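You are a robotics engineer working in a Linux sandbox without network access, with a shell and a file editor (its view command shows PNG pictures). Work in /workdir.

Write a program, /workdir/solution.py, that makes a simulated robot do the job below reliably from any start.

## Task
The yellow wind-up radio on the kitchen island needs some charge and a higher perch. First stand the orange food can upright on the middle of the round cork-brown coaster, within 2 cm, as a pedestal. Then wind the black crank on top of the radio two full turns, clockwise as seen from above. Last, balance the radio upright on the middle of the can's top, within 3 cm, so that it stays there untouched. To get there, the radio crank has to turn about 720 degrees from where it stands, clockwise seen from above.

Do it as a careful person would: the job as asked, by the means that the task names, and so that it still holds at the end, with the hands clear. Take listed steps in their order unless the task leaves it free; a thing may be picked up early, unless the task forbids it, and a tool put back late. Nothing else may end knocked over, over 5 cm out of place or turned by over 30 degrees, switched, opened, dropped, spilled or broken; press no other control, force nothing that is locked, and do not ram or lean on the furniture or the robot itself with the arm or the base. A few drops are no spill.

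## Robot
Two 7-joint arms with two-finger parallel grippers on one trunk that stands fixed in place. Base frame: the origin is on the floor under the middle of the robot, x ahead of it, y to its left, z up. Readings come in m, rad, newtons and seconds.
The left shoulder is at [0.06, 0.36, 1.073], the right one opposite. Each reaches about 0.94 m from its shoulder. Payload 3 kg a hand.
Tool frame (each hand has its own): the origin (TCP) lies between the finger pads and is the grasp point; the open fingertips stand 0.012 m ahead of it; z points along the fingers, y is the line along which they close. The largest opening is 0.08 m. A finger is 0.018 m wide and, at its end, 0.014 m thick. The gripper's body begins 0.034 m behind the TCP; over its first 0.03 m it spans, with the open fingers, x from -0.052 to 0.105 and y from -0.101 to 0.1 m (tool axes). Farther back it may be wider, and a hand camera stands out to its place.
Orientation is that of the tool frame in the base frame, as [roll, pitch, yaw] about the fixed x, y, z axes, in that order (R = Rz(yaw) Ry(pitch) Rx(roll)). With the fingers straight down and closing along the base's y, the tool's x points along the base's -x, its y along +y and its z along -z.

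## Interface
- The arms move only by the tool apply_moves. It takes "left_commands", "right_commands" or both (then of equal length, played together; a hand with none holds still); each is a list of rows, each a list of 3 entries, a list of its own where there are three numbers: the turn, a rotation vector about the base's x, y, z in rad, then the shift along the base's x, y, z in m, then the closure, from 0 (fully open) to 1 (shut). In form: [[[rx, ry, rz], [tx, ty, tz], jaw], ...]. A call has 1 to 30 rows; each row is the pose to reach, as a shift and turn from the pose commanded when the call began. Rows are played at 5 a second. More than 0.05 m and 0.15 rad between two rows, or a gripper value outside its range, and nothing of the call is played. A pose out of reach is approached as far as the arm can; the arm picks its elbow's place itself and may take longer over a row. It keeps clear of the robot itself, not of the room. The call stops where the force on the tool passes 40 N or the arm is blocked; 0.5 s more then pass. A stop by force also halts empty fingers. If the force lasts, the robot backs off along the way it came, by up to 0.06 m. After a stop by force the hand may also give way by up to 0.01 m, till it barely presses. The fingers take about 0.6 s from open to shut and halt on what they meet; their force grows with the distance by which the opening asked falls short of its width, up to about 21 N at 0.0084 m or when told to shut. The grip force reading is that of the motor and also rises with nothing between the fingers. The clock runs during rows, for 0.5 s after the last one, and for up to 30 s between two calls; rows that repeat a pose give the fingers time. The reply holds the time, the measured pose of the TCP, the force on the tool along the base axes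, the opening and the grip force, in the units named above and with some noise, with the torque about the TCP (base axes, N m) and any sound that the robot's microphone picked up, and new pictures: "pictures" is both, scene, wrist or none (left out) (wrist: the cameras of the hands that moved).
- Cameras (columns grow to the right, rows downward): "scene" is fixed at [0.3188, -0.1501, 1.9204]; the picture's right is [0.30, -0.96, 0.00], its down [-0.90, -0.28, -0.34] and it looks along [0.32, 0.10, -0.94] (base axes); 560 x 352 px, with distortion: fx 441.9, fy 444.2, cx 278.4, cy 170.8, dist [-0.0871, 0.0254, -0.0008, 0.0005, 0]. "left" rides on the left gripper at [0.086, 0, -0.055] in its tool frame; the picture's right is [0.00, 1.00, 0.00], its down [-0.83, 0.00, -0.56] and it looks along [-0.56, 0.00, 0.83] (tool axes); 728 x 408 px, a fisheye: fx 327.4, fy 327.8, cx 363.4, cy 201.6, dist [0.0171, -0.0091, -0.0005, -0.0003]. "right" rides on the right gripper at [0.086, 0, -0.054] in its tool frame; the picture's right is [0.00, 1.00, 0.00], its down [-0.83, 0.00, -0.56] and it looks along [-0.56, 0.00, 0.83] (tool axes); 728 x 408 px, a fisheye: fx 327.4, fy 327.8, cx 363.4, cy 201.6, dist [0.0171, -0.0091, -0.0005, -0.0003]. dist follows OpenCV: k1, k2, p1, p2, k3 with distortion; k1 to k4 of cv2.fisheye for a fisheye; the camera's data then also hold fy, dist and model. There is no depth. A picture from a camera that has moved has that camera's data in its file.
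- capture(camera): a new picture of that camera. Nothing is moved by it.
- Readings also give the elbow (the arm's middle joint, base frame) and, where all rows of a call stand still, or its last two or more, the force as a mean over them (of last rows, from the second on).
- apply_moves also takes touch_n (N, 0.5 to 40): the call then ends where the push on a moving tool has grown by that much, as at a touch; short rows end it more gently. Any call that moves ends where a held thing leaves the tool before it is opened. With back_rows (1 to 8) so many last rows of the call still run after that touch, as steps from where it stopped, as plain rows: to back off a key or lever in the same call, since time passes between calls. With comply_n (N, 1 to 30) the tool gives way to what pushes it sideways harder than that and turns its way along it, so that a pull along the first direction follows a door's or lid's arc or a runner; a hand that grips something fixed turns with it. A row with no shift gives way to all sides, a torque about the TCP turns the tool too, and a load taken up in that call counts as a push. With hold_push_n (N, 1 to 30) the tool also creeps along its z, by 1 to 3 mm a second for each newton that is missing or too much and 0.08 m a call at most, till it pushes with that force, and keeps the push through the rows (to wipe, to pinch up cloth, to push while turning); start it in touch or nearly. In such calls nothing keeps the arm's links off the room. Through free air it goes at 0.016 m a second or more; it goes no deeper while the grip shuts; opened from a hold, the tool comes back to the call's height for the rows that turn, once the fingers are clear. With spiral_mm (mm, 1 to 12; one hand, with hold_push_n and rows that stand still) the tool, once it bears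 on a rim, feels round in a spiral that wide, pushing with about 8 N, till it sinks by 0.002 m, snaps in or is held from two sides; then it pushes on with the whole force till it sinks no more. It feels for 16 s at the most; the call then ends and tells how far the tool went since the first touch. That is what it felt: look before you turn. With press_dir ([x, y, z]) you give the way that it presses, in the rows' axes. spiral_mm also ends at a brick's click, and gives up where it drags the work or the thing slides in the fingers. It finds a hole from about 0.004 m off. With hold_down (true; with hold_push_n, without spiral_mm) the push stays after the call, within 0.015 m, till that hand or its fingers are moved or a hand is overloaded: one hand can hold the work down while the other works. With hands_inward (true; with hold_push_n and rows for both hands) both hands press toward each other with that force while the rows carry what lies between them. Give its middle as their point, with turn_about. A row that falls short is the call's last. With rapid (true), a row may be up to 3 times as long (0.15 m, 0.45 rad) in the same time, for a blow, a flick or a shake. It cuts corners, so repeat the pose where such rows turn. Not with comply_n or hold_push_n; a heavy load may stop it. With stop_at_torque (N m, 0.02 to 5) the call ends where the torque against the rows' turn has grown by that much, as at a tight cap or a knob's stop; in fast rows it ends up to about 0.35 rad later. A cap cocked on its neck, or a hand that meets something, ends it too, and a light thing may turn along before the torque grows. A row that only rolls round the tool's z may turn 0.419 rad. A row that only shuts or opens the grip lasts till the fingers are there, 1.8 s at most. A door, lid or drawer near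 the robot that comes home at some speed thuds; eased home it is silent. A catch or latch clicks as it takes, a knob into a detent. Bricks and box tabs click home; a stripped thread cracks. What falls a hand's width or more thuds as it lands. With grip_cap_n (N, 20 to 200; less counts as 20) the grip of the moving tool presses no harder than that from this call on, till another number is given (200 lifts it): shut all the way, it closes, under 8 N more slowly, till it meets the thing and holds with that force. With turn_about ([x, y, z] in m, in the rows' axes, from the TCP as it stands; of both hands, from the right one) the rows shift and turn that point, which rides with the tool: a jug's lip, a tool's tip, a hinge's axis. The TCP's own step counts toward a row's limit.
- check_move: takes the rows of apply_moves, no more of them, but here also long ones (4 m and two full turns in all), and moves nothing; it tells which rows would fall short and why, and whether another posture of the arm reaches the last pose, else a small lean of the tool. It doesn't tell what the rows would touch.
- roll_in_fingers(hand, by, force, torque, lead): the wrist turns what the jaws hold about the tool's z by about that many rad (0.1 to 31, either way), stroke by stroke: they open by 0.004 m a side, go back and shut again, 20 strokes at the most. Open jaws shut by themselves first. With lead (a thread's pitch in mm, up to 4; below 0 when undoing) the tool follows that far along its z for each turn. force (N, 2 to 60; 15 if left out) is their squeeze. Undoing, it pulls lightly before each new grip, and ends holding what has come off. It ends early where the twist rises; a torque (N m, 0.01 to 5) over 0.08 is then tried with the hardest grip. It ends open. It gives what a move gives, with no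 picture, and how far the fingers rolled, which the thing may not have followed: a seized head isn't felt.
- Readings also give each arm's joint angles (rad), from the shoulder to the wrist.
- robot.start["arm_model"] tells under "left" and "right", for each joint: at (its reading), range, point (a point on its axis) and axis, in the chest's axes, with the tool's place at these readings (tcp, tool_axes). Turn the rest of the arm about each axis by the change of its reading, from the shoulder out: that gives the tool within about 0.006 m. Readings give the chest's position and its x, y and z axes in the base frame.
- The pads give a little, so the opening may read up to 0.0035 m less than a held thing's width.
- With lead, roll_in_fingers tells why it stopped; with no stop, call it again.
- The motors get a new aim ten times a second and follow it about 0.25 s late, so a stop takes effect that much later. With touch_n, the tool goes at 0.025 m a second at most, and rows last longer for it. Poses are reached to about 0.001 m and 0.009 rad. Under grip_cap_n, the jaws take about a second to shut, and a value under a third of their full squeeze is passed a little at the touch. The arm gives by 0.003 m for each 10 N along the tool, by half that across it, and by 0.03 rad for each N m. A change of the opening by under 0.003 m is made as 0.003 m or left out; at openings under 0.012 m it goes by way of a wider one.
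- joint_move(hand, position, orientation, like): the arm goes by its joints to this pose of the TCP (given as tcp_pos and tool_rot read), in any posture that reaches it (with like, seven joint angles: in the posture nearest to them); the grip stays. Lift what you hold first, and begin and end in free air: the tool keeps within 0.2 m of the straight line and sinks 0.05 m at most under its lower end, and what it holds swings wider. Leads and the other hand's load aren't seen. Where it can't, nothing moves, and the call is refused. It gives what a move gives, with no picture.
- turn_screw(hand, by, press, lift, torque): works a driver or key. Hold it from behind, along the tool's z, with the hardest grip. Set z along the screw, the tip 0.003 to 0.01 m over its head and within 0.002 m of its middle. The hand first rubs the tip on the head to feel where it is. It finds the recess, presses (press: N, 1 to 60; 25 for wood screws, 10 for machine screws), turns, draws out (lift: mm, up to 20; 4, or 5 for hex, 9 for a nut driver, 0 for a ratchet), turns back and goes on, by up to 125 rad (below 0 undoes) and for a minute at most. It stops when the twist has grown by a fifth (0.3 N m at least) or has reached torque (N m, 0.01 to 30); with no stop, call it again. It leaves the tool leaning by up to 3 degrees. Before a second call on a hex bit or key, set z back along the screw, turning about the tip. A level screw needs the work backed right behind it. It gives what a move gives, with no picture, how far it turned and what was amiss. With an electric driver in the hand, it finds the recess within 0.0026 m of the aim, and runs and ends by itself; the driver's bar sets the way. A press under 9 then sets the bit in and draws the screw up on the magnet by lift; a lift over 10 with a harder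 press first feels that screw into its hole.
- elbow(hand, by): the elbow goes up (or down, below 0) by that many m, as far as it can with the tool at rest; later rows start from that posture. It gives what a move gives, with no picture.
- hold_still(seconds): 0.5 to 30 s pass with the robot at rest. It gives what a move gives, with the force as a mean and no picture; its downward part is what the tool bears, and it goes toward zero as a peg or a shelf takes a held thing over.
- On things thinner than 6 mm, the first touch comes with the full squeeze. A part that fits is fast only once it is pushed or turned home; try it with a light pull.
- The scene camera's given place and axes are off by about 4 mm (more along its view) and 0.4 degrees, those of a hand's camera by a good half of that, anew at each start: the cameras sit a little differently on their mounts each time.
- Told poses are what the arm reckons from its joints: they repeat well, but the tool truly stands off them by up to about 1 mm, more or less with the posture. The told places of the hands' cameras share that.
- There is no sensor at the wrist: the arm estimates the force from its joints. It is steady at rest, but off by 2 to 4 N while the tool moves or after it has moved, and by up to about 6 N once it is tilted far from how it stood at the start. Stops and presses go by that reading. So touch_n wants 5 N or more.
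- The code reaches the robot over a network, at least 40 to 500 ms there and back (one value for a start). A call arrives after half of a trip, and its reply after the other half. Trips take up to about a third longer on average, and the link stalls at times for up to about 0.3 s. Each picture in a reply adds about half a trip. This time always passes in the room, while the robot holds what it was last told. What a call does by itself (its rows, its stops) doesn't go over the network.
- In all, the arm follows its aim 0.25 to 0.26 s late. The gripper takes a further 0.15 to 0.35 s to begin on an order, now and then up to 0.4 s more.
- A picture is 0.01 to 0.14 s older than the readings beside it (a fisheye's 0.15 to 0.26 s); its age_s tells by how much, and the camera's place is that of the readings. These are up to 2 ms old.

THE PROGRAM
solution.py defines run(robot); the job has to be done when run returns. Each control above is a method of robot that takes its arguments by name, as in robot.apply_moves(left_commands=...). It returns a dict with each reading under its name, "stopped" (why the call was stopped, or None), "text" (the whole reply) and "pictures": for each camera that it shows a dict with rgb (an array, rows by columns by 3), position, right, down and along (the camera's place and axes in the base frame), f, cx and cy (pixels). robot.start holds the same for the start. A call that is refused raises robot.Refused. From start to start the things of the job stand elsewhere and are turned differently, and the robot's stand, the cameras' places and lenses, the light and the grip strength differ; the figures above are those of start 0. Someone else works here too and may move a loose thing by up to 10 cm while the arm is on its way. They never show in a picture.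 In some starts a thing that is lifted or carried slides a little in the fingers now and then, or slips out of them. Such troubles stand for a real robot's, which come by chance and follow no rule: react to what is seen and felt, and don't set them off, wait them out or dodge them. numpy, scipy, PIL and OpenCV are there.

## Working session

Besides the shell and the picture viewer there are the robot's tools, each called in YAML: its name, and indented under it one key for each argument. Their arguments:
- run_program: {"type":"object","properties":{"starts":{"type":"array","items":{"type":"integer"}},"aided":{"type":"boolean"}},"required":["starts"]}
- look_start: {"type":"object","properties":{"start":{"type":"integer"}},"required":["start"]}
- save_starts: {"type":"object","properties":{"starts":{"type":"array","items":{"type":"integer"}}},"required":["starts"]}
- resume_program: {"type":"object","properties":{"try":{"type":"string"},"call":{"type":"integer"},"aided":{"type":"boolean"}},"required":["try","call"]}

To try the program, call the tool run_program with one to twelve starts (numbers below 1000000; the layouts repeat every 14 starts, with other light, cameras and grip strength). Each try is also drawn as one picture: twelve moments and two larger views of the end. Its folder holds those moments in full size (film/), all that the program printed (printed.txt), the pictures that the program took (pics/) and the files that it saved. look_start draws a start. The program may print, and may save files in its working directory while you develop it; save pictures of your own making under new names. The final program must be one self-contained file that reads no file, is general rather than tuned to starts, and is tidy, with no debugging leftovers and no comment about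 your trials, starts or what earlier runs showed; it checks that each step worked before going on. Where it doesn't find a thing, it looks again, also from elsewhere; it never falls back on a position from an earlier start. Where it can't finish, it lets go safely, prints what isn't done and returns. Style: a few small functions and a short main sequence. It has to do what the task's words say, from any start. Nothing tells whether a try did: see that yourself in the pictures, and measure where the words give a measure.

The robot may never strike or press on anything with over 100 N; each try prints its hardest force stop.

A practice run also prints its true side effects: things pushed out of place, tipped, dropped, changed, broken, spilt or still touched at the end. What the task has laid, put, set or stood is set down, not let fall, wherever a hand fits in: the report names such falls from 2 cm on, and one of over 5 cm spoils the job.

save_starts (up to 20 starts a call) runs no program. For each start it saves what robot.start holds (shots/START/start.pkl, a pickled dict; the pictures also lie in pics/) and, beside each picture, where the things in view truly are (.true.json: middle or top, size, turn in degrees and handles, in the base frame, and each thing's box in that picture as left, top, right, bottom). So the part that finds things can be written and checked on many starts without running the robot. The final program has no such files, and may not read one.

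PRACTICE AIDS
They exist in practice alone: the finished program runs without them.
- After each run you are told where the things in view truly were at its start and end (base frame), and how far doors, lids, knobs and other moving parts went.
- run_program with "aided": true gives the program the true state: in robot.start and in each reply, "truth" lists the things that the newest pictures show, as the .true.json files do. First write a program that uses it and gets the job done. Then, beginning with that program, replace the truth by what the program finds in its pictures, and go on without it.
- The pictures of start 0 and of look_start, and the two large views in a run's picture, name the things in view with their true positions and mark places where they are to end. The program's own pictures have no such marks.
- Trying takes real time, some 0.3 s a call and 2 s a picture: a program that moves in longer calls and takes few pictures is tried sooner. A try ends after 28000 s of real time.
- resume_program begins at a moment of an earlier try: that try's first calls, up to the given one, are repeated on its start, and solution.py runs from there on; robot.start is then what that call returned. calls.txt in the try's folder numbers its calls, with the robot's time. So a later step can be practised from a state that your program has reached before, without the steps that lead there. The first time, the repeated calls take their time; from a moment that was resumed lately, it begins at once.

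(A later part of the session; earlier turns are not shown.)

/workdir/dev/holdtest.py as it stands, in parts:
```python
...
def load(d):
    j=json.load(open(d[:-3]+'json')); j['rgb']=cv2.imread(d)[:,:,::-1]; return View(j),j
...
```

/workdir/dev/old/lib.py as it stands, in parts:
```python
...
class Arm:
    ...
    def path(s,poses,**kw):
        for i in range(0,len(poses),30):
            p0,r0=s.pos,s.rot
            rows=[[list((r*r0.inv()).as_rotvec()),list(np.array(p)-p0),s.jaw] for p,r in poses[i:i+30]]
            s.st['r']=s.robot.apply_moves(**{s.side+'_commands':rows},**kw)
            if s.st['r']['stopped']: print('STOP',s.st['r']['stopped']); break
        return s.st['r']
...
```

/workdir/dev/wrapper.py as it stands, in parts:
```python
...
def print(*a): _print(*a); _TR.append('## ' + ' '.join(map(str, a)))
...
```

run_program:
  starts: [4004,4005,4006,4007,4008,4009,4010]
  aided: false

```text
start 4004: the program ran to its end; ended at 242 s after 112 calls; force stops 0; side effects: none; picture: runs/044_start4004/film.png
truly, at the start (base frame, m): peaches can middle [0.592, -0.059, 0.965], turned 148.0 degrees; coaster middle [0.726, 0.085, 0.913], turned -170.0 degrees; radio crank middle [0.77, -0.227, 1.021], turned to -0.0 degrees (shut 0.0, open 360.0); crank weather radio middle [0.77, -0.193, 0.958], turned -90.0 degrees; radio band dial middle [0.726, -0.235, 0.94], turned to 0.0 degrees (shut 0.0, open 120.0)
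truly, at the end (base frame, m): peaches can middle [0.728, 0.084, 0.971], turned -173.0 degrees; coaster middle [0.726, 0.085, 0.913], turned -170.0 degrees; radio crank middle [0.726, 0.054, 1.137], turned to 726.5 degrees (shut 0.0, open 360.0); crank weather radio middle [0.729, 0.088, 1.074], turned -90.0 degrees
truly, parts that move: radio crank turns from 0 (shut) to 360 (open) degrees: -0 at the start, -0 to 726.8 on the way, 726.5 at the end; radio band dial turns from 0 (shut) to 120 (open) degrees: 0 at the start, 0 to 0 on the way, 0 at the end; radio switch turns from 0 (shut) to 30 (open) degrees: -0 at the start, -0 to -0 on the way, -0 at the end; island right drawer slides from 0 (shut) to 390 (open) mm: 0 at the start, 0 to 0 on the way, 0 at the end; island middle top drawer slides from 0 (shut) to 390 (open) mm: 0 at the start, 0 to 0 on the way, 0 at the end
Trying again: the can is no longer between the fingers
Done: the wound radio stands on the can on the coaster

start 4005: the program ran to its end; ended at 228 s after 107 calls; force stops 0; side effects: none; picture: runs/044_start4005/film.png
truly, at the start (base frame, m): peaches can middle [0.722, 0.134, 0.965], turned 32.0 degrees; coaster middle [0.567, 0.069, 0.913], turned 54.0 degrees; radio crank middle [0.771, -0.216, 1.021], turned to -0.0 degrees (shut 0.0, open 360.0); crank weather radio middle [0.771, -0.182, 0.958], turned -90.0 degrees; radio switch middle [0.727, -0.176, 0.943], turned to -0.0 degrees (shut 0.0, open 30.0); radio band dial middle [0.727, -0.224, 0.94], turned to 0.0 degrees (shut 0.0, open 120.0); white paper bag middle [0.94, 0.29, 0.999]; cereal bowl middle [0.88, 0.1, 0.941], turned 180.0 degrees
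truly, at the end (base frame, m): peaches can middle [0.569, 0.069, 0.971], turned 42.0 degrees; coaster middle [0.567, 0.069, 0.913], turned 54.0 degrees; radio crank middle [0.568, 0.039, 1.137], turned to 723.5 degrees (shut 0.0, open 360.0); crank weather radio middle [0.57, 0.073, 1.074], turned -90.0 degrees; radio switch middle [0.526, 0.079, 1.058], turned to -0.0 degrees (shut 0.0, open 30.0)
truly, parts that move: radio crank turns from 0 (shut) to 360 (open) degrees: -0 at the start, -0 to 723.5 on the way, 723.5 at the end; radio switch turns from 0 (shut) to 30 (open) degrees: -0 at the start, -0 to -0 on the way, -0 at the end; radio band dial turns from 0 (shut) to 120 (open) degrees: 0 at the start, 0 to 0 on the way, 0 at the end; island right drawer slides from 0 (shut) to 390 (open) mm: 0 at the start, 0 to 0 on the way, 0 at the end; island middle top drawer slides from 0 (shut) to 390 (open) mm: 0 at the start, 0 to 0 on the way, 0 at the end; coin bank lid turns from 0 (shut) to 90 (open) degrees: -0 at the start, -0 to -0 on the way, -0 at the end
Trying again: the can is no longer between the fingers
Done: the wound radio stands on the can on the coaster

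start 4006: the program ran to its end; ended at 249 s after 105 calls; force stops 0; side effects: none; picture: runs/044_start4006/film.png
truly, at the start (base frame, m): peaches can middle [0.615, -0.154, 0.965], turned -7.0 degrees; coaster middle [0.608, 0.022, 0.913], turned 152.0 degrees; radio crank middle [0.764, -0.267, 1.021], turned to -0.0 degrees (shut 0.0, open 360.0); crank weather radio middle [0.764, -0.233, 0.958], turned -90.0 degrees; cereal bowl middle [0.88, 0.05, 0.941], turned 180.0 degrees; radio switch middle [0.72, -0.227, 0.943], turned to -0.0 degrees (shut 0.0, open 30.0)
truly, at the end (base frame, m): peaches can middle [0.611, 0.023, 0.971], turned 22.0 degrees; coaster middle [0.608, 0.022, 0.913], turned 152.0 degrees; radio crank middle [0.609, -0.007, 1.137], turned to 724.8 degrees (shut 0.0, open 360.0); crank weather radio middle [0.611, 0.027, 1.074], turned -90.0 degrees
truly, parts that move: radio crank turns from 0 (shut) to 360 (open) degrees: -0 at the start, -0.2 to 724.8 on the way, 724.8 at the end; radio switch turns from 0 (shut) to 30 (open) degrees: -0 at the start, -0 to -0 on the way, -0 at the end; radio band dial turns from 0 (shut) to 120 (open) degrees: 0 at the start, 0 to 0 on the way, 0 at the end; island right drawer slides from 0 (shut) to 390 (open) mm: 0 at the start, 0 to 0 on the way, 0 at the end; island middle top drawer slides from 0 (shut) to 390 (open) mm: 0 at the start, 0 to 0 on the way, 0 at the end; coin bank lid turns from 0 (shut) to 90 (open) degrees: -0 at the start, -0 to -0 on the way, -0 at the end
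Trying again: the can is no longer between the fingers
Done: the wound radio stands on the can on the coaster

start 4007: the program ran to its end; ended at 255 s after 111 calls; force stops 0; side effects: none; picture: runs/044_start4007/film.png
truly, at the start (base frame, m): peaches can middle [0.655, -0.134, 0.965], turned 54.0 degrees; coaster middle [0.758, 0.254, 0.913], turned 156.0 degrees; radio crank middle [0.767, -0.255, 1.021], turned to -0.0 degrees (shut 0.0, open 360.0); crank weather radio middle [0.767, -0.221, 0.958], turned -90.0 degrees; radio band dial middle [0.723, -0.263, 0.94], turned to 0.0 degrees (shut 0.0, open 120.0); radio switch middle [0.723, -0.215, 0.943], turned to -0.0 degrees (shut 0.0, open 30.0)
truly, at the end (base frame, m): peaches can middle [0.76, 0.254, 0.971], turned 98.0 degrees; coaster middle [0.758, 0.254, 0.913], turned 156.0 degrees; radio crank middle [0.759, 0.223, 1.137], turned to 723.9 degrees (shut 0.0, open 360.0); crank weather radio middle [0.761, 0.257, 1.074], turned -90.0 degrees; radio switch middle [0.717, 0.263, 1.059], turned to -0.0 degrees (shut 0.0, open 30.0); radio band dial middle [0.717, 0.215, 1.056], turned to 0.0 degrees (shut 0.0, open 120.0)
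truly, parts that move: radio crank turns from 0 (shut) to 360 (open) degrees: -0 at the start, -0.3 to 723.9 on the way, 723.9 at the end; radio band dial turns from 0 (shut) to 120 (open) degrees: 0 at the start, 0 to 0 on the way, 0 at the end; radio switch turns from 0 (shut) to 30 (open) degrees: -0 at the start, -0 to -0 on the way, -0 at the end; island right drawer slides from 0 (shut) to 390 (open) mm: 0 at the start, 0 to 0 on the way, 0 at the end; island middle top drawer slides from 0 (shut) to 390 (open) mm: 0 at the start, 0 to 0 on the way, 0 at the end; kitchen scale tare button slides from 0 (shut) to 2 (open) mm: -0 at the start, -0 to -0 on the way, -0 at the end
Trying again: the fingers did not get around the can
Done: the wound radio stands on the can on the coaster

start 4008: the program ran to its end; ended at 217 s after 101 calls; force stops 0; side effects: none; picture: runs/044_start4008/film.png
truly, at the start (base frame, m): peaches can middle [0.686, 0.024, 0.965], turned 92.0 degrees; coaster middle [0.753, 0.252, 0.913], turned 74.0 degrees; radio crank middle [0.805, -0.158, 1.021], turned to -0.0 degrees (shut 0.0, open 360.0); crank weather radio middle [0.805, -0.124, 0.958], turned -90.0 degrees; white paper bag middle [0.94, 0.29, 0.999]
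truly, at the end (base frame, m): peaches can middle [0.756, 0.25, 0.971], turned 112.0 degrees; coaster middle [0.753, 0.252, 0.913], turned 74.0 degrees; radio crank middle [0.752, 0.217, 1.137], turned to 726.5 degrees (shut 0.0, open 360.0); crank weather radio middle [0.756, 0.25, 1.074], turned -90.0 degrees; radio switch middle [0.712, 0.256, 1.058], turned to -0.0 degrees (shut 0.0, open 30.0); radio band dial middle [0.712, 0.208, 1.056], turned to 0.0 degrees (shut 0.0, open 120.0)
truly, parts that move: radio crank turns from 0 (shut) to 360 (open) degrees: -0 at the start, -0.3 to 726.5 on the way, 726.5 at the end; radio switch turns from 0 (shut) to 30 (open) degrees: -0 at the start, -0 to -0 on the way, -0 at the end; radio band dial turns from 0 (shut) to 120 (open) degrees: 0 at the start, 0 to 0 on the way, 0 at the end; island right drawer slides from 0 (shut) to 390 (open) mm: 0 at the start, 0 to 0 on the way, 0 at the end; island middle top drawer slides from 0 (shut) to 390 (open) mm: 0 at the start, 0 to 0 on the way, 0 at the end; kitchen scale tare button slides from 0 (shut) to 2 (open) mm: -0 at the start, -0 to -0 on the way, -0 at the end; coin bank lid turns from 0 (shut) to 90 (open) degrees: -0 at the start, -0 to -0 on the way, -0 at the end
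Done: the wound radio stands on the can on the coaster

start 4009: the program ran to its end; ended at 234 s after 110 calls; force stops 0; side effects: none; picture: runs/044_start4009/film.png
truly, at the start (base frame, m): peaches can middle [0.697, 0.159, 0.965], turned -89.0 degrees; coaster middle [0.575, 0.196, 0.913], turned 65.0 degrees; radio crank middle [0.887, -0.156, 1.021], turned to -0.0 degrees (shut 0.0, open 360.0); crank weather radio middle [0.887, -0.122, 0.958], turned -90.0 degrees; radio band dial middle [0.843, -0.164, 0.94], turned to 0.0 degrees (shut 0.0, open 120.0); radio switch middle [0.843, -0.116, 0.943], turned to -0.0 degrees (shut 0.0, open 30.0); white paper bag middle [0.94, 0.34, 0.999]; cereal bowl middle [0.88, 0.15, 0.941], turned 180.0 degrees
truly, at the end (base frame, m): peaches can middle [0.576, 0.197, 0.971], turned -85.0 degrees; coaster middle [0.575, 0.196, 0.913], turned 65.0 degrees; radio crank middle [0.572, 0.165, 1.137], turned to 727.4 degrees (shut 0.0, open 360.0); crank weather radio middle [0.577, 0.198, 1.074], turned -90.0 degrees; radio switch middle [0.533, 0.204, 1.058], turned to -0.0 degrees (shut 0.0, open 30.0); radio band dial middle [0.532, 0.156, 1.056], turned to 0.0 degrees (shut 0.0, open 120.0)
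truly, parts that move: radio crank turns from 0 (shut) to 360 (open) degrees: -0 at the start, -0 to 727.4 on the way, 727.4 at the end; radio band dial turns from 0 (shut) to 120 (open) degrees: 0 at the start, 0 to 0 on the way, 0 at the end; radio switch turns from 0 (shut) to 30 (open) degrees: -0 at the start, -0 to -0 on the way, -0 at the end; island right drawer slides from 0 (shut) to 390 (open) mm: 0 at the start, 0 to 0 on the way, 0 at the end; island middle top drawer slides from 0 (shut) to 390 (open) mm: 0 at the start, 0 to 0 on the way, 0 at the end; kitchen scale tare button slides from 0 (shut) to 2 (open) mm: -0 at the start, -0 to -0 on the way, -0 at the end; coin bank lid turns from 0 (shut) to 90 (open) degrees: -0 at the start, -0 to -0 on the way, -0 at the end
Trying again: the can is no longer between the fingers
Done: the wound radio stands on the can on the coaster

start 4010: the program ran to its end; ended at 238 s after 102 calls; force stops 0; side effects: none; picture: runs/044_start4010/film.png
truly, at the start (base frame, m): peaches can middle [0.605, 0.049, 0.965], turned -21.0 degrees; coaster middle [0.579, 0.275, 0.913], turned -1.0 degrees; radio crank middle [0.868, -0.121, 1.021], turned to -0.0 degrees (shut 0.0, open 360.0); crank weather radio middle [0.868, -0.087, 0.958], turned -90.0 degrees; radio band dial middle [0.824, -0.129, 0.94], turned to 0.0 degrees (shut 0.0, open 120.0); radio switch middle [0.824, -0.081, 0.943], turned to -0.0 degrees (shut 0.0, open 30.0)
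truly, at the end (base frame, m): peaches can middle [0.581, 0.275, 0.971], turned 0.0 degrees; coaster middle [0.579, 0.275, 0.913], turned -1.0 degrees; radio crank middle [0.58, 0.241, 1.137], turned to 721.9 degrees (shut 0.0, open 360.0); crank weather radio middle [0.581, 0.275, 1.074], turned -90.0 degrees; radio switch middle [0.537, 0.281, 1.058], turned to -0.0 degrees (shut 0.0, open 30.0); radio band dial middle [0.537, 0.233, 1.056], turned to 0.0 degrees (shut 0.0, open 120.0)
truly, parts that move: radio crank turns from 0 (shut) to 360 (open) degrees: -0 at the start, -0.9 to 722 on the way, 721.9 at the end; radio band dial turns from 0 (shut) to 120 (open) degrees: 0 at the start, 0 to 0 on the way, 0 at the end; radio switch turns from 0 (shut) to 30 (open) degrees: -0 at the start, -0 to -0 on the way, -0 at the end; island right drawer slides from 0 (shut) to 390 (open) mm: 0 at the start, 0 to 0 on the way, 0 at the end; island middle top drawer slides from 0 (shut) to 390 (open) mm: 0 at the start, 0 to 0 on the way, 0 at the end; kitchen scale tare button slides from 0 (shut) to 2 (open) mm: -0 at the start, -0 to -0 on the way, -0 at the end
Done: the wound radio stands on the can on the coaster
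```

run_program:
  starts: [4011,4012,4013,4014,4015,4016,4017]
  aided: false

```text
start 4011: the program ran to its end; ended at 225 s after 103 calls; force stops 0; side effects: none; picture: runs/045_start4011/film.png
truly, at the start (base frame, m): peaches can middle [0.581, -0.049, 0.965], turned 133.0 degrees; coaster middle [0.616, 0.173, 0.913], turned 142.0 degrees; radio crank middle [0.755, -0.152, 1.021], turned to -0.0 degrees (shut 0.0, open 360.0); crank weather radio middle [0.755, -0.118, 0.958], turned -90.0 degrees; radio band dial middle [0.711, -0.16, 0.94], turned to 0.0 degrees (shut 0.0, open 120.0); radio switch middle [0.711, -0.112, 0.943], turned to -0.0 degrees (shut 0.0, open 30.0); white paper bag middle [0.94, 0.24, 0.999]
truly, at the end (base frame, m): peaches can middle [0.618, 0.172, 0.971], turned 153.0 degrees; coaster middle [0.616, 0.173, 0.913], turned 142.0 degrees; radio crank middle [0.615, 0.138, 1.137], turned to 726.7 degrees (shut 0.0, open 360.0); crank weather radio middle [0.618, 0.172, 1.074], turned -90.0 degrees; radio switch middle [0.575, 0.178, 1.059], turned to -0.0 degrees (shut 0.0, open 30.0); radio band dial middle [0.574, 0.13, 1.056], turned to 0.0 degrees (shut 0.0, open 120.0)
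truly, parts that move: radio crank turns from 0 (shut) to 360 (open) degrees: -0 at the start, -0.9 to 726.7 on the way, 726.7 at the end; radio band dial turns from 0 (shut) to 120 (open) degrees: 0 at the start, 0 to 0 on the way, 0 at the end; radio switch turns from 0 (shut) to 30 (open) degrees: -0 at the start, -0 to -0 on the way, -0 at the end; island right drawer slides from 0 (shut) to 390 (open) mm: 0 at the start, 0 to 0 on the way, 0 at the end; island middle top drawer slides from 0 (shut) to 390 (open) mm: 0 at the start, 0 to 0 on the way, 0 at the end; kitchen scale tare button slides from 0 (shut) to 2 (open) mm: -0 at the start, -0 to -0 on the way, -0 at the end
Done: the wound radio stands on the can on the coaster

start 4012: the program ran to its end; ended at 237 s after 104 calls; force stops 0; side effects: none; picture: runs/045_start4012/film.png
truly, at the start (base frame, m): peaches can middle [0.617, 0.14, 0.965], turned 117.0 degrees; coaster middle [0.708, 0.346, 0.913], turned 16.0 degrees; radio crank middle [0.804, -0.163, 1.021], turned to -0.0 degrees (shut 0.0, open 360.0); crank weather radio middle [0.804, -0.129, 0.958], turned -90.0 degrees; white paper bag middle [0.94, 0.29, 0.999]; radio switch middle [0.76, -0.123, 0.943], turned to -0.0 degrees (shut 0.0, open 30.0); cereal bowl middle [0.88, 0.1, 0.941], turned 180.0 degrees; radio band dial middle [0.76, -0.171, 0.94], turned to 0.0 degrees (shut 0.0, open 120.0)
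truly, at the end (base frame, m): peaches can middle [0.712, 0.346, 0.971], turned 137.0 degrees; coaster middle [0.708, 0.346, 0.913], turned 16.0 degrees; radio crank middle [0.708, 0.317, 1.137], turned to 725.8 degrees (shut 0.0, open 360.0); crank weather radio middle [0.712, 0.35, 1.074], turned -90.0 degrees; radio switch middle [0.668, 0.356, 1.058], turned to -0.0 degrees (shut 0.0, open 30.0); radio band dial middle [0.667, 0.308, 1.056], turned to 0.0 degrees (shut 0.0, open 120.0)
truly, parts that move: radio crank turns from 0 (shut) to 360 (open) degrees: -0 at the start, -1.2 to 725.8 on the way, 725.8 at the end; radio switch turns from 0 (shut) to 30 (open) degrees: -0 at the start, -0 to -0 on the way, -0 at the end; radio band dial turns from 0 (shut) to 120 (open) degrees: 0 at the start, 0 to 0 on the way, 0 at the end; island right drawer slides from 0 (shut) to 390 (open) mm: 0 at the start, 0 to 0 on the way, 0 at the end; island middle top drawer slides from 0 (shut) to 390 (open) mm: 0 at the start, 0 to 0 on the way, 0 at the end; kitchen scale tare button slides from 0 (shut) to 2 (open) mm: -0 at the start, -0 to -0 on the way, -0 at the end
Done: the wound radio stands on the can on the coaster

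start 4013: the program ran to its end; ended at 254 s after 114 calls; force stops 0; side effects: none; picture: runs/045_start4013/film.png
truly, at the start (base frame, m): peaches can middle [0.706, -0.041, 0.965], turned -1.0 degrees; coaster middle [0.61, 0.099, 0.913], turned -81.0 degrees; radio crank middle [0.881, -0.153, 1.021], turned to -0.0 degrees (shut 0.0, open 360.0); crank weather radio middle [0.881, -0.119, 0.958], turned -90.0 degrees
truly, at the end (base frame, m): peaches can middle [0.611, 0.098, 0.971], turned -3.0 degrees; coaster middle [0.61, 0.099, 0.913], turned -81.0 degrees; radio crank middle [0.611, 0.069, 1.137], turned to 720.4 degrees (shut 0.0, open 360.0); crank weather radio middle [0.611, 0.102, 1.074], turned -90.0 degrees; radio switch middle [0.567, 0.109, 1.059], turned to -0.0 degrees (shut 0.0, open 30.0); radio band dial middle [0.567, 0.061, 1.056], turned to 0.0 degrees (shut 0.0, open 120.0)
truly, parts that move: radio crank turns from 0 (shut) to 360 (open) degrees: -0 at the start, -0 to 720.4 on the way, 720.4 at the end; radio switch turns from 0 (shut) to 30 (open) degrees: -0 at the start, -0 to -0 on the way, -0 at the end; radio band dial turns from 0 (shut) to 120 (open) degrees: 0 at the start, 0 to 0 on the way, 0 at the end; island right drawer slides from 0 (shut) to 390 (open) mm: 0 at the start, 0 to 0 on the way, 0 at the end
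Trying again: the can slid in the fingers
Done: the wound radio stands on the can on the coaster

start 4014: the program ran to its end; ended at 279 s after 111 calls; force stops 0; side effects: none; picture: runs/045_start4014/film.png
truly, at the start (base frame, m): peaches can middle [0.693, -0.05, 0.965], turned 41.0 degrees; coaster middle [0.656, 0.225, 0.913], turned 94.0 degrees; radio crank middle [0.797, -0.091, 1.021], turned to -0.0 degrees (shut 0.0, open 360.0); crank weather radio middle [0.797, -0.057, 0.958], turned -90.0 degrees; radio band dial middle [0.753, -0.099, 0.94], turned to 0.0 degrees (shut 0.0, open 120.0); radio switch middle [0.753, -0.051, 0.943], turned to -0.0 degrees (shut 0.0, open 30.0)
truly, at the end (base frame, m): peaches can middle [0.658, 0.224, 0.971], turned 62.0 degrees; coaster middle [0.656, 0.225, 0.913], turned 94.0 degrees; radio crank middle [0.654, 0.192, 1.137], turned to 728.5 degrees (shut 0.0, open 360.0); crank weather radio middle [0.658, 0.226, 1.074], turned -90.0 degrees; radio switch middle [0.615, 0.232, 1.058], turned to -0.0 degrees (shut 0.0, open 30.0); radio band dial middle [0.614, 0.184, 1.056], turned to 0.0 degrees (shut 0.0, open 120.0)
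truly, parts that move: radio crank turns from 0 (shut) to 360 (open) degrees: -0 at the start, -0.7 to 728.6 on the way, 728.5 at the end; radio band dial turns from 0 (shut) to 120 (open) degrees: 0 at the start, 0 to 0 on the way, 0 at the end; radio switch turns from 0 (shut) to 30 (open) degrees: -0 at the start, -0 to -0 on the way, -0 at the end; island right drawer slides from 0 (shut) to 390 (open) mm: 0 at the start, 0 to 0 on the way, 0 at the end; island middle top drawer slides from 0 (shut) to 390 (open) mm: 0 at the start, 0 to 0 on the way, 0 at the end
Done: the wound radio stands on the can on the coaster

start 4015: the program ran to its end; ended at 298 s after 118 calls; force stops 0; side effects: none; picture: runs/045_start4015/film.png
truly, at the start (base frame, m): peaches can middle [0.747, -0.044, 0.965], turned -36.0 degrees; coaster middle [0.65, 0.133, 0.913], turned -80.0 degrees; radio crank middle [0.861, -0.183, 1.021], turned to -0.0 degrees (shut 0.0, open 360.0); crank weather radio middle [0.861, -0.149, 0.958], turned -90.0 degrees
truly, at the end (base frame, m): peaches can middle [0.652, 0.131, 0.971], turned -21.0 degrees; coaster middle [0.65, 0.133, 0.913], turned -80.0 degrees; radio crank middle [0.654, 0.098, 1.137], turned to 716.6 degrees (shut 0.0, open 360.0); crank weather radio middle [0.652, 0.132, 1.074], turned -90.0 degrees; radio switch middle [0.609, 0.138, 1.059], turned to -0.0 degrees (shut 0.0, open 30.0); radio band dial middle [0.608, 0.09, 1.056], turned to 0.0 degrees (shut 0.0, open 120.0)
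truly, parts that move: radio crank turns from 0 (shut) to 360 (open) degrees: -0 at the start, -0.6 to 722.1 on the way, 716.6 at the end; radio switch turns from 0 (shut) to 30 (open) degrees: -0 at the start, -0 to -0 on the way, -0 at the end; radio band dial turns from 0 (shut) to 120 (open) degrees: 0 at the start, 0 to 0 on the way, 0 at the end; island right drawer slides from 0 (shut) to 390 (open) mm: 0 at the start, 0 to 0 on the way, 0 at the end
Trying again: the left hand lost its hold
Done: the wound radio stands on the can on the coaster

start 4016: the program ran to its end; ended at 219 s after 99 calls; force stops 0; side effects: none; picture: runs/045_start4016/film.png
truly, at the start (base frame, m): peaches can middle [0.711, 0.095, 0.965], turned 123.0 degrees; coaster middle [0.543, 0.112, 0.913], turned -77.0 degrees; radio crank middle [0.855, -0.221, 1.021], turned to -0.0 degrees (shut 0.0, open 360.0); crank weather radio middle [0.855, -0.187, 0.958], turned -90.0 degrees; radio band dial middle [0.811, -0.229, 0.94], turned to 0.0 degrees (shut 0.0, open 120.0); radio switch middle [0.811, -0.181, 0.943], turned to -0.0 degrees (shut 0.0, open 30.0)
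truly, at the end (base frame, m): peaches can middle [0.544, 0.111, 0.971], turned 119.0 degrees; coaster middle [0.543, 0.112, 0.913], turned -77.0 degrees; radio crank middle [0.541, 0.082, 1.137], turned to 725.0 degrees (shut 0.0, open 360.0); crank weather radio middle [0.544, 0.116, 1.074], turned -90.0 degrees; radio switch middle [0.5, 0.122, 1.059], turned to -0.0 degrees (shut 0.0, open 30.0); radio band dial middle [0.499, 0.074, 1.056], turned to 0.0 degrees (shut 0.0, open 120.0)
truly, parts that move: radio crank turns from 0 (shut) to 360 (open) degrees: -0 at the start, -0.2 to 725 on the way, 725 at the end; radio band dial turns from 0 (shut) to 120 (open) degrees: 0 at the start, 0 to 0 on the way, 0 at the end; radio switch turns from 0 (shut) to 30 (open) degrees: -0 at the start, -0 to -0 on the way, -0 at the end; island right drawer slides from 0 (shut) to 390 (open) mm: 0 at the start, 0 to 0 on the way, 0 at the end; island middle top drawer slides from 0 (shut) to 390 (open) mm: 0 at the start, 0 to 0 on the way, 0 at the end
Done: the wound radio stands on the can on the coaster

start 4017: the program ran to its end; ended at 227 s after 98 calls; force stops 0; side effects: none; picture: runs/045_start4017/film.png
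truly, at the start (base frame, m): peaches can middle [0.618, -0.063, 0.965], turned 18.0 degrees; coaster middle [0.546, 0.105, 0.913], turned -82.0 degrees; radio crank middle [0.886, -0.205, 1.021], turned to -0.0 degrees (shut 0.0, open 360.0); crank weather radio middle [0.886, -0.171, 0.958], turned -90.0 degrees
truly, at the end (base frame, m): peaches can middle [0.547, 0.106, 0.971], turned 34.0 degrees; coaster middle [0.546, 0.105, 0.913], turned -82.0 degrees; radio crank middle [0.545, 0.077, 1.137], turned to 726.9 degrees (shut 0.0, open 360.0); crank weather radio middle [0.549, 0.111, 1.074], turned -90.0 degrees; radio switch middle [0.505, 0.116, 1.059], turned to -0.0 degrees (shut 0.0, open 30.0); radio band dial middle [0.505, 0.068, 1.056], turned to 0.0 degrees (shut 0.0, open 120.0)
truly, parts that move: radio crank turns from 0 (shut) to 360 (open) degrees: -0 at the start, -0.5 to 726.9 on the way, 726.9 at the end; radio switch turns from 0 (shut) to 30 (open) degrees: -0 at the start, -0 to -0 on the way, -0 at the end; radio band dial turns from 0 (shut) to 120 (open) degrees: 0 at the start, 0 to 0 on the way, 0 at the end; island right drawer slides from 0 (shut) to 390 (open) mm: 0 at the start, 0 to 0 on the way, 0 at the end; coin bank lid turns from 0 (shut) to 90 (open) degrees: -0 at the start, -0 to -0 on the way, -0 at the end
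Done: the wound radio stands on the can on the coaster
```

```bash
cd /workdir && cmp solution.py runs/045_start4017/solution.py && echo "solution.py is the tested file"; python - <<'E'
import cv2,json,numpy as np,glob,os
def pics(r):
    fs=[f for f in sorted(glob.glob(f'runs/{r}/pics/*.png')) if not os.path.basename(f).startswith('000')]
    return [(f,json.load(open(f[:-3]+'json'))['position']) for f in fs]
sel=[]
for r in ('044_start4004','044_start4005','044_start4006','044_start4009'):
    P=pics(r); k=next(i for i,(f,p) in enumerate(P) if p[2]<1.1); sel.append(P[k][0])
P=pics('044_start4007'); k=next(i for i,(f,p) in enumerate(P) if p[2]<1.2); sel+= [P[k][0],P[k+1][0]]
P=pics('045_start4013'); k=next(i for i,(f,p) in enumerate(P) if p[2]<1.1); j=next(i for i,(f,p) in enumerate(P) if i>k and p[2]>1.1); sel+=[P[k+1][0],P[j-1][0]]
P=pics('045_start4015'); print(' '.join('%s(%.2f,%.2f,%.2f)'%(os.path.basename(f)[:5],*p) for f,p in P[-13:])); sel+=[f for f,p in P[-12:-4]]
ims=[]
for f in sel:
    im=cv2.resize(cv2.imread(f),None,fx=.48,fy=.48,interpolation=cv2.INTER_AREA)
    cv2.putText(im,f.split('/')[1][9:]+' '+os.path.basename(f)[:5],(5,18),0,.55,(0,255,0),2); ims.append(im)
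cv2.imwrite('dev/v.png',np.vstack([np.hstack(ims[j:j+4]) for j in range(0,16,4)]))
E
```

```text
solution.py is the tested file
107_l(0.53,0.18,1.18) 109_l(0.64,0.02,1.18) 113_l(0.64,0.02,1.02) 116_l(0.64,0.02,1.05) 123_l(0.52,0.15,1.18) 126_l(0.64,0.07,1.17) 128_l(0.54,0.21,1.18) 130_l(0.61,0.07,1.17) 134_l(0.58,0.05,1.02) 137_l(0.58,0.05,1.05) 140_l(0.58,0.05,1.17) 143_r(0.36,-0.48,1.32) 149_l(0.36,0.48,1.32)
```

View /workdir/dev/v.png

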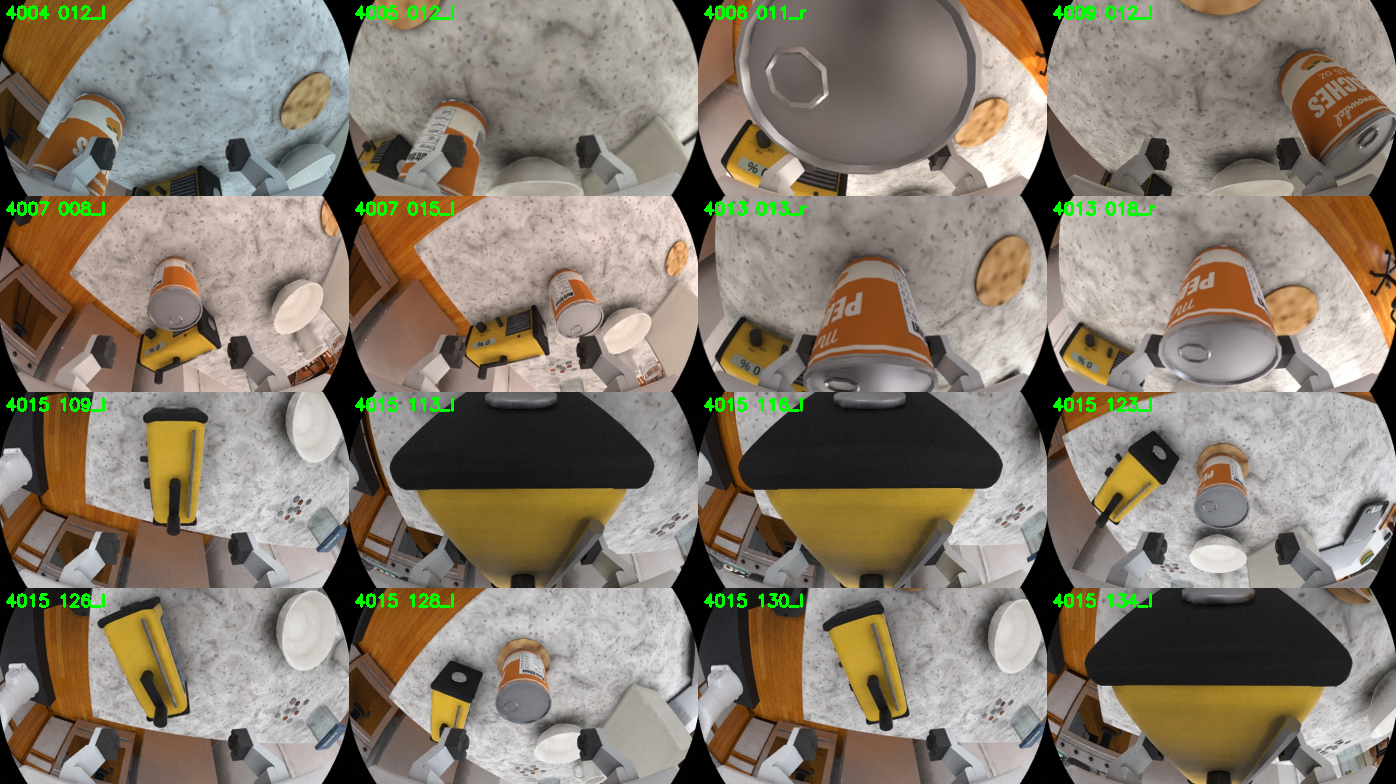

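View /workdir/runs/045_start4015/film.png

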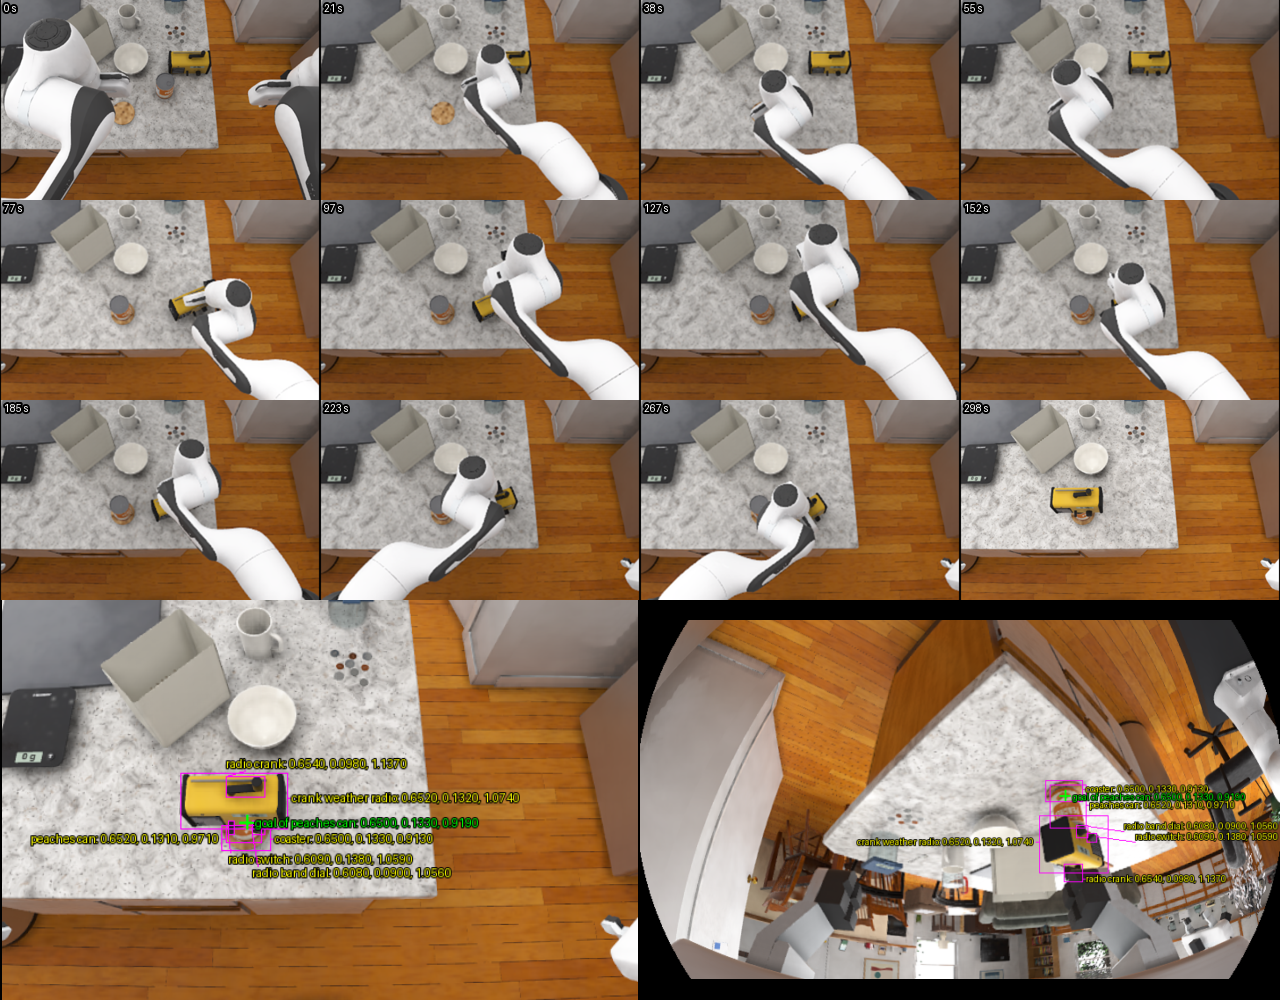

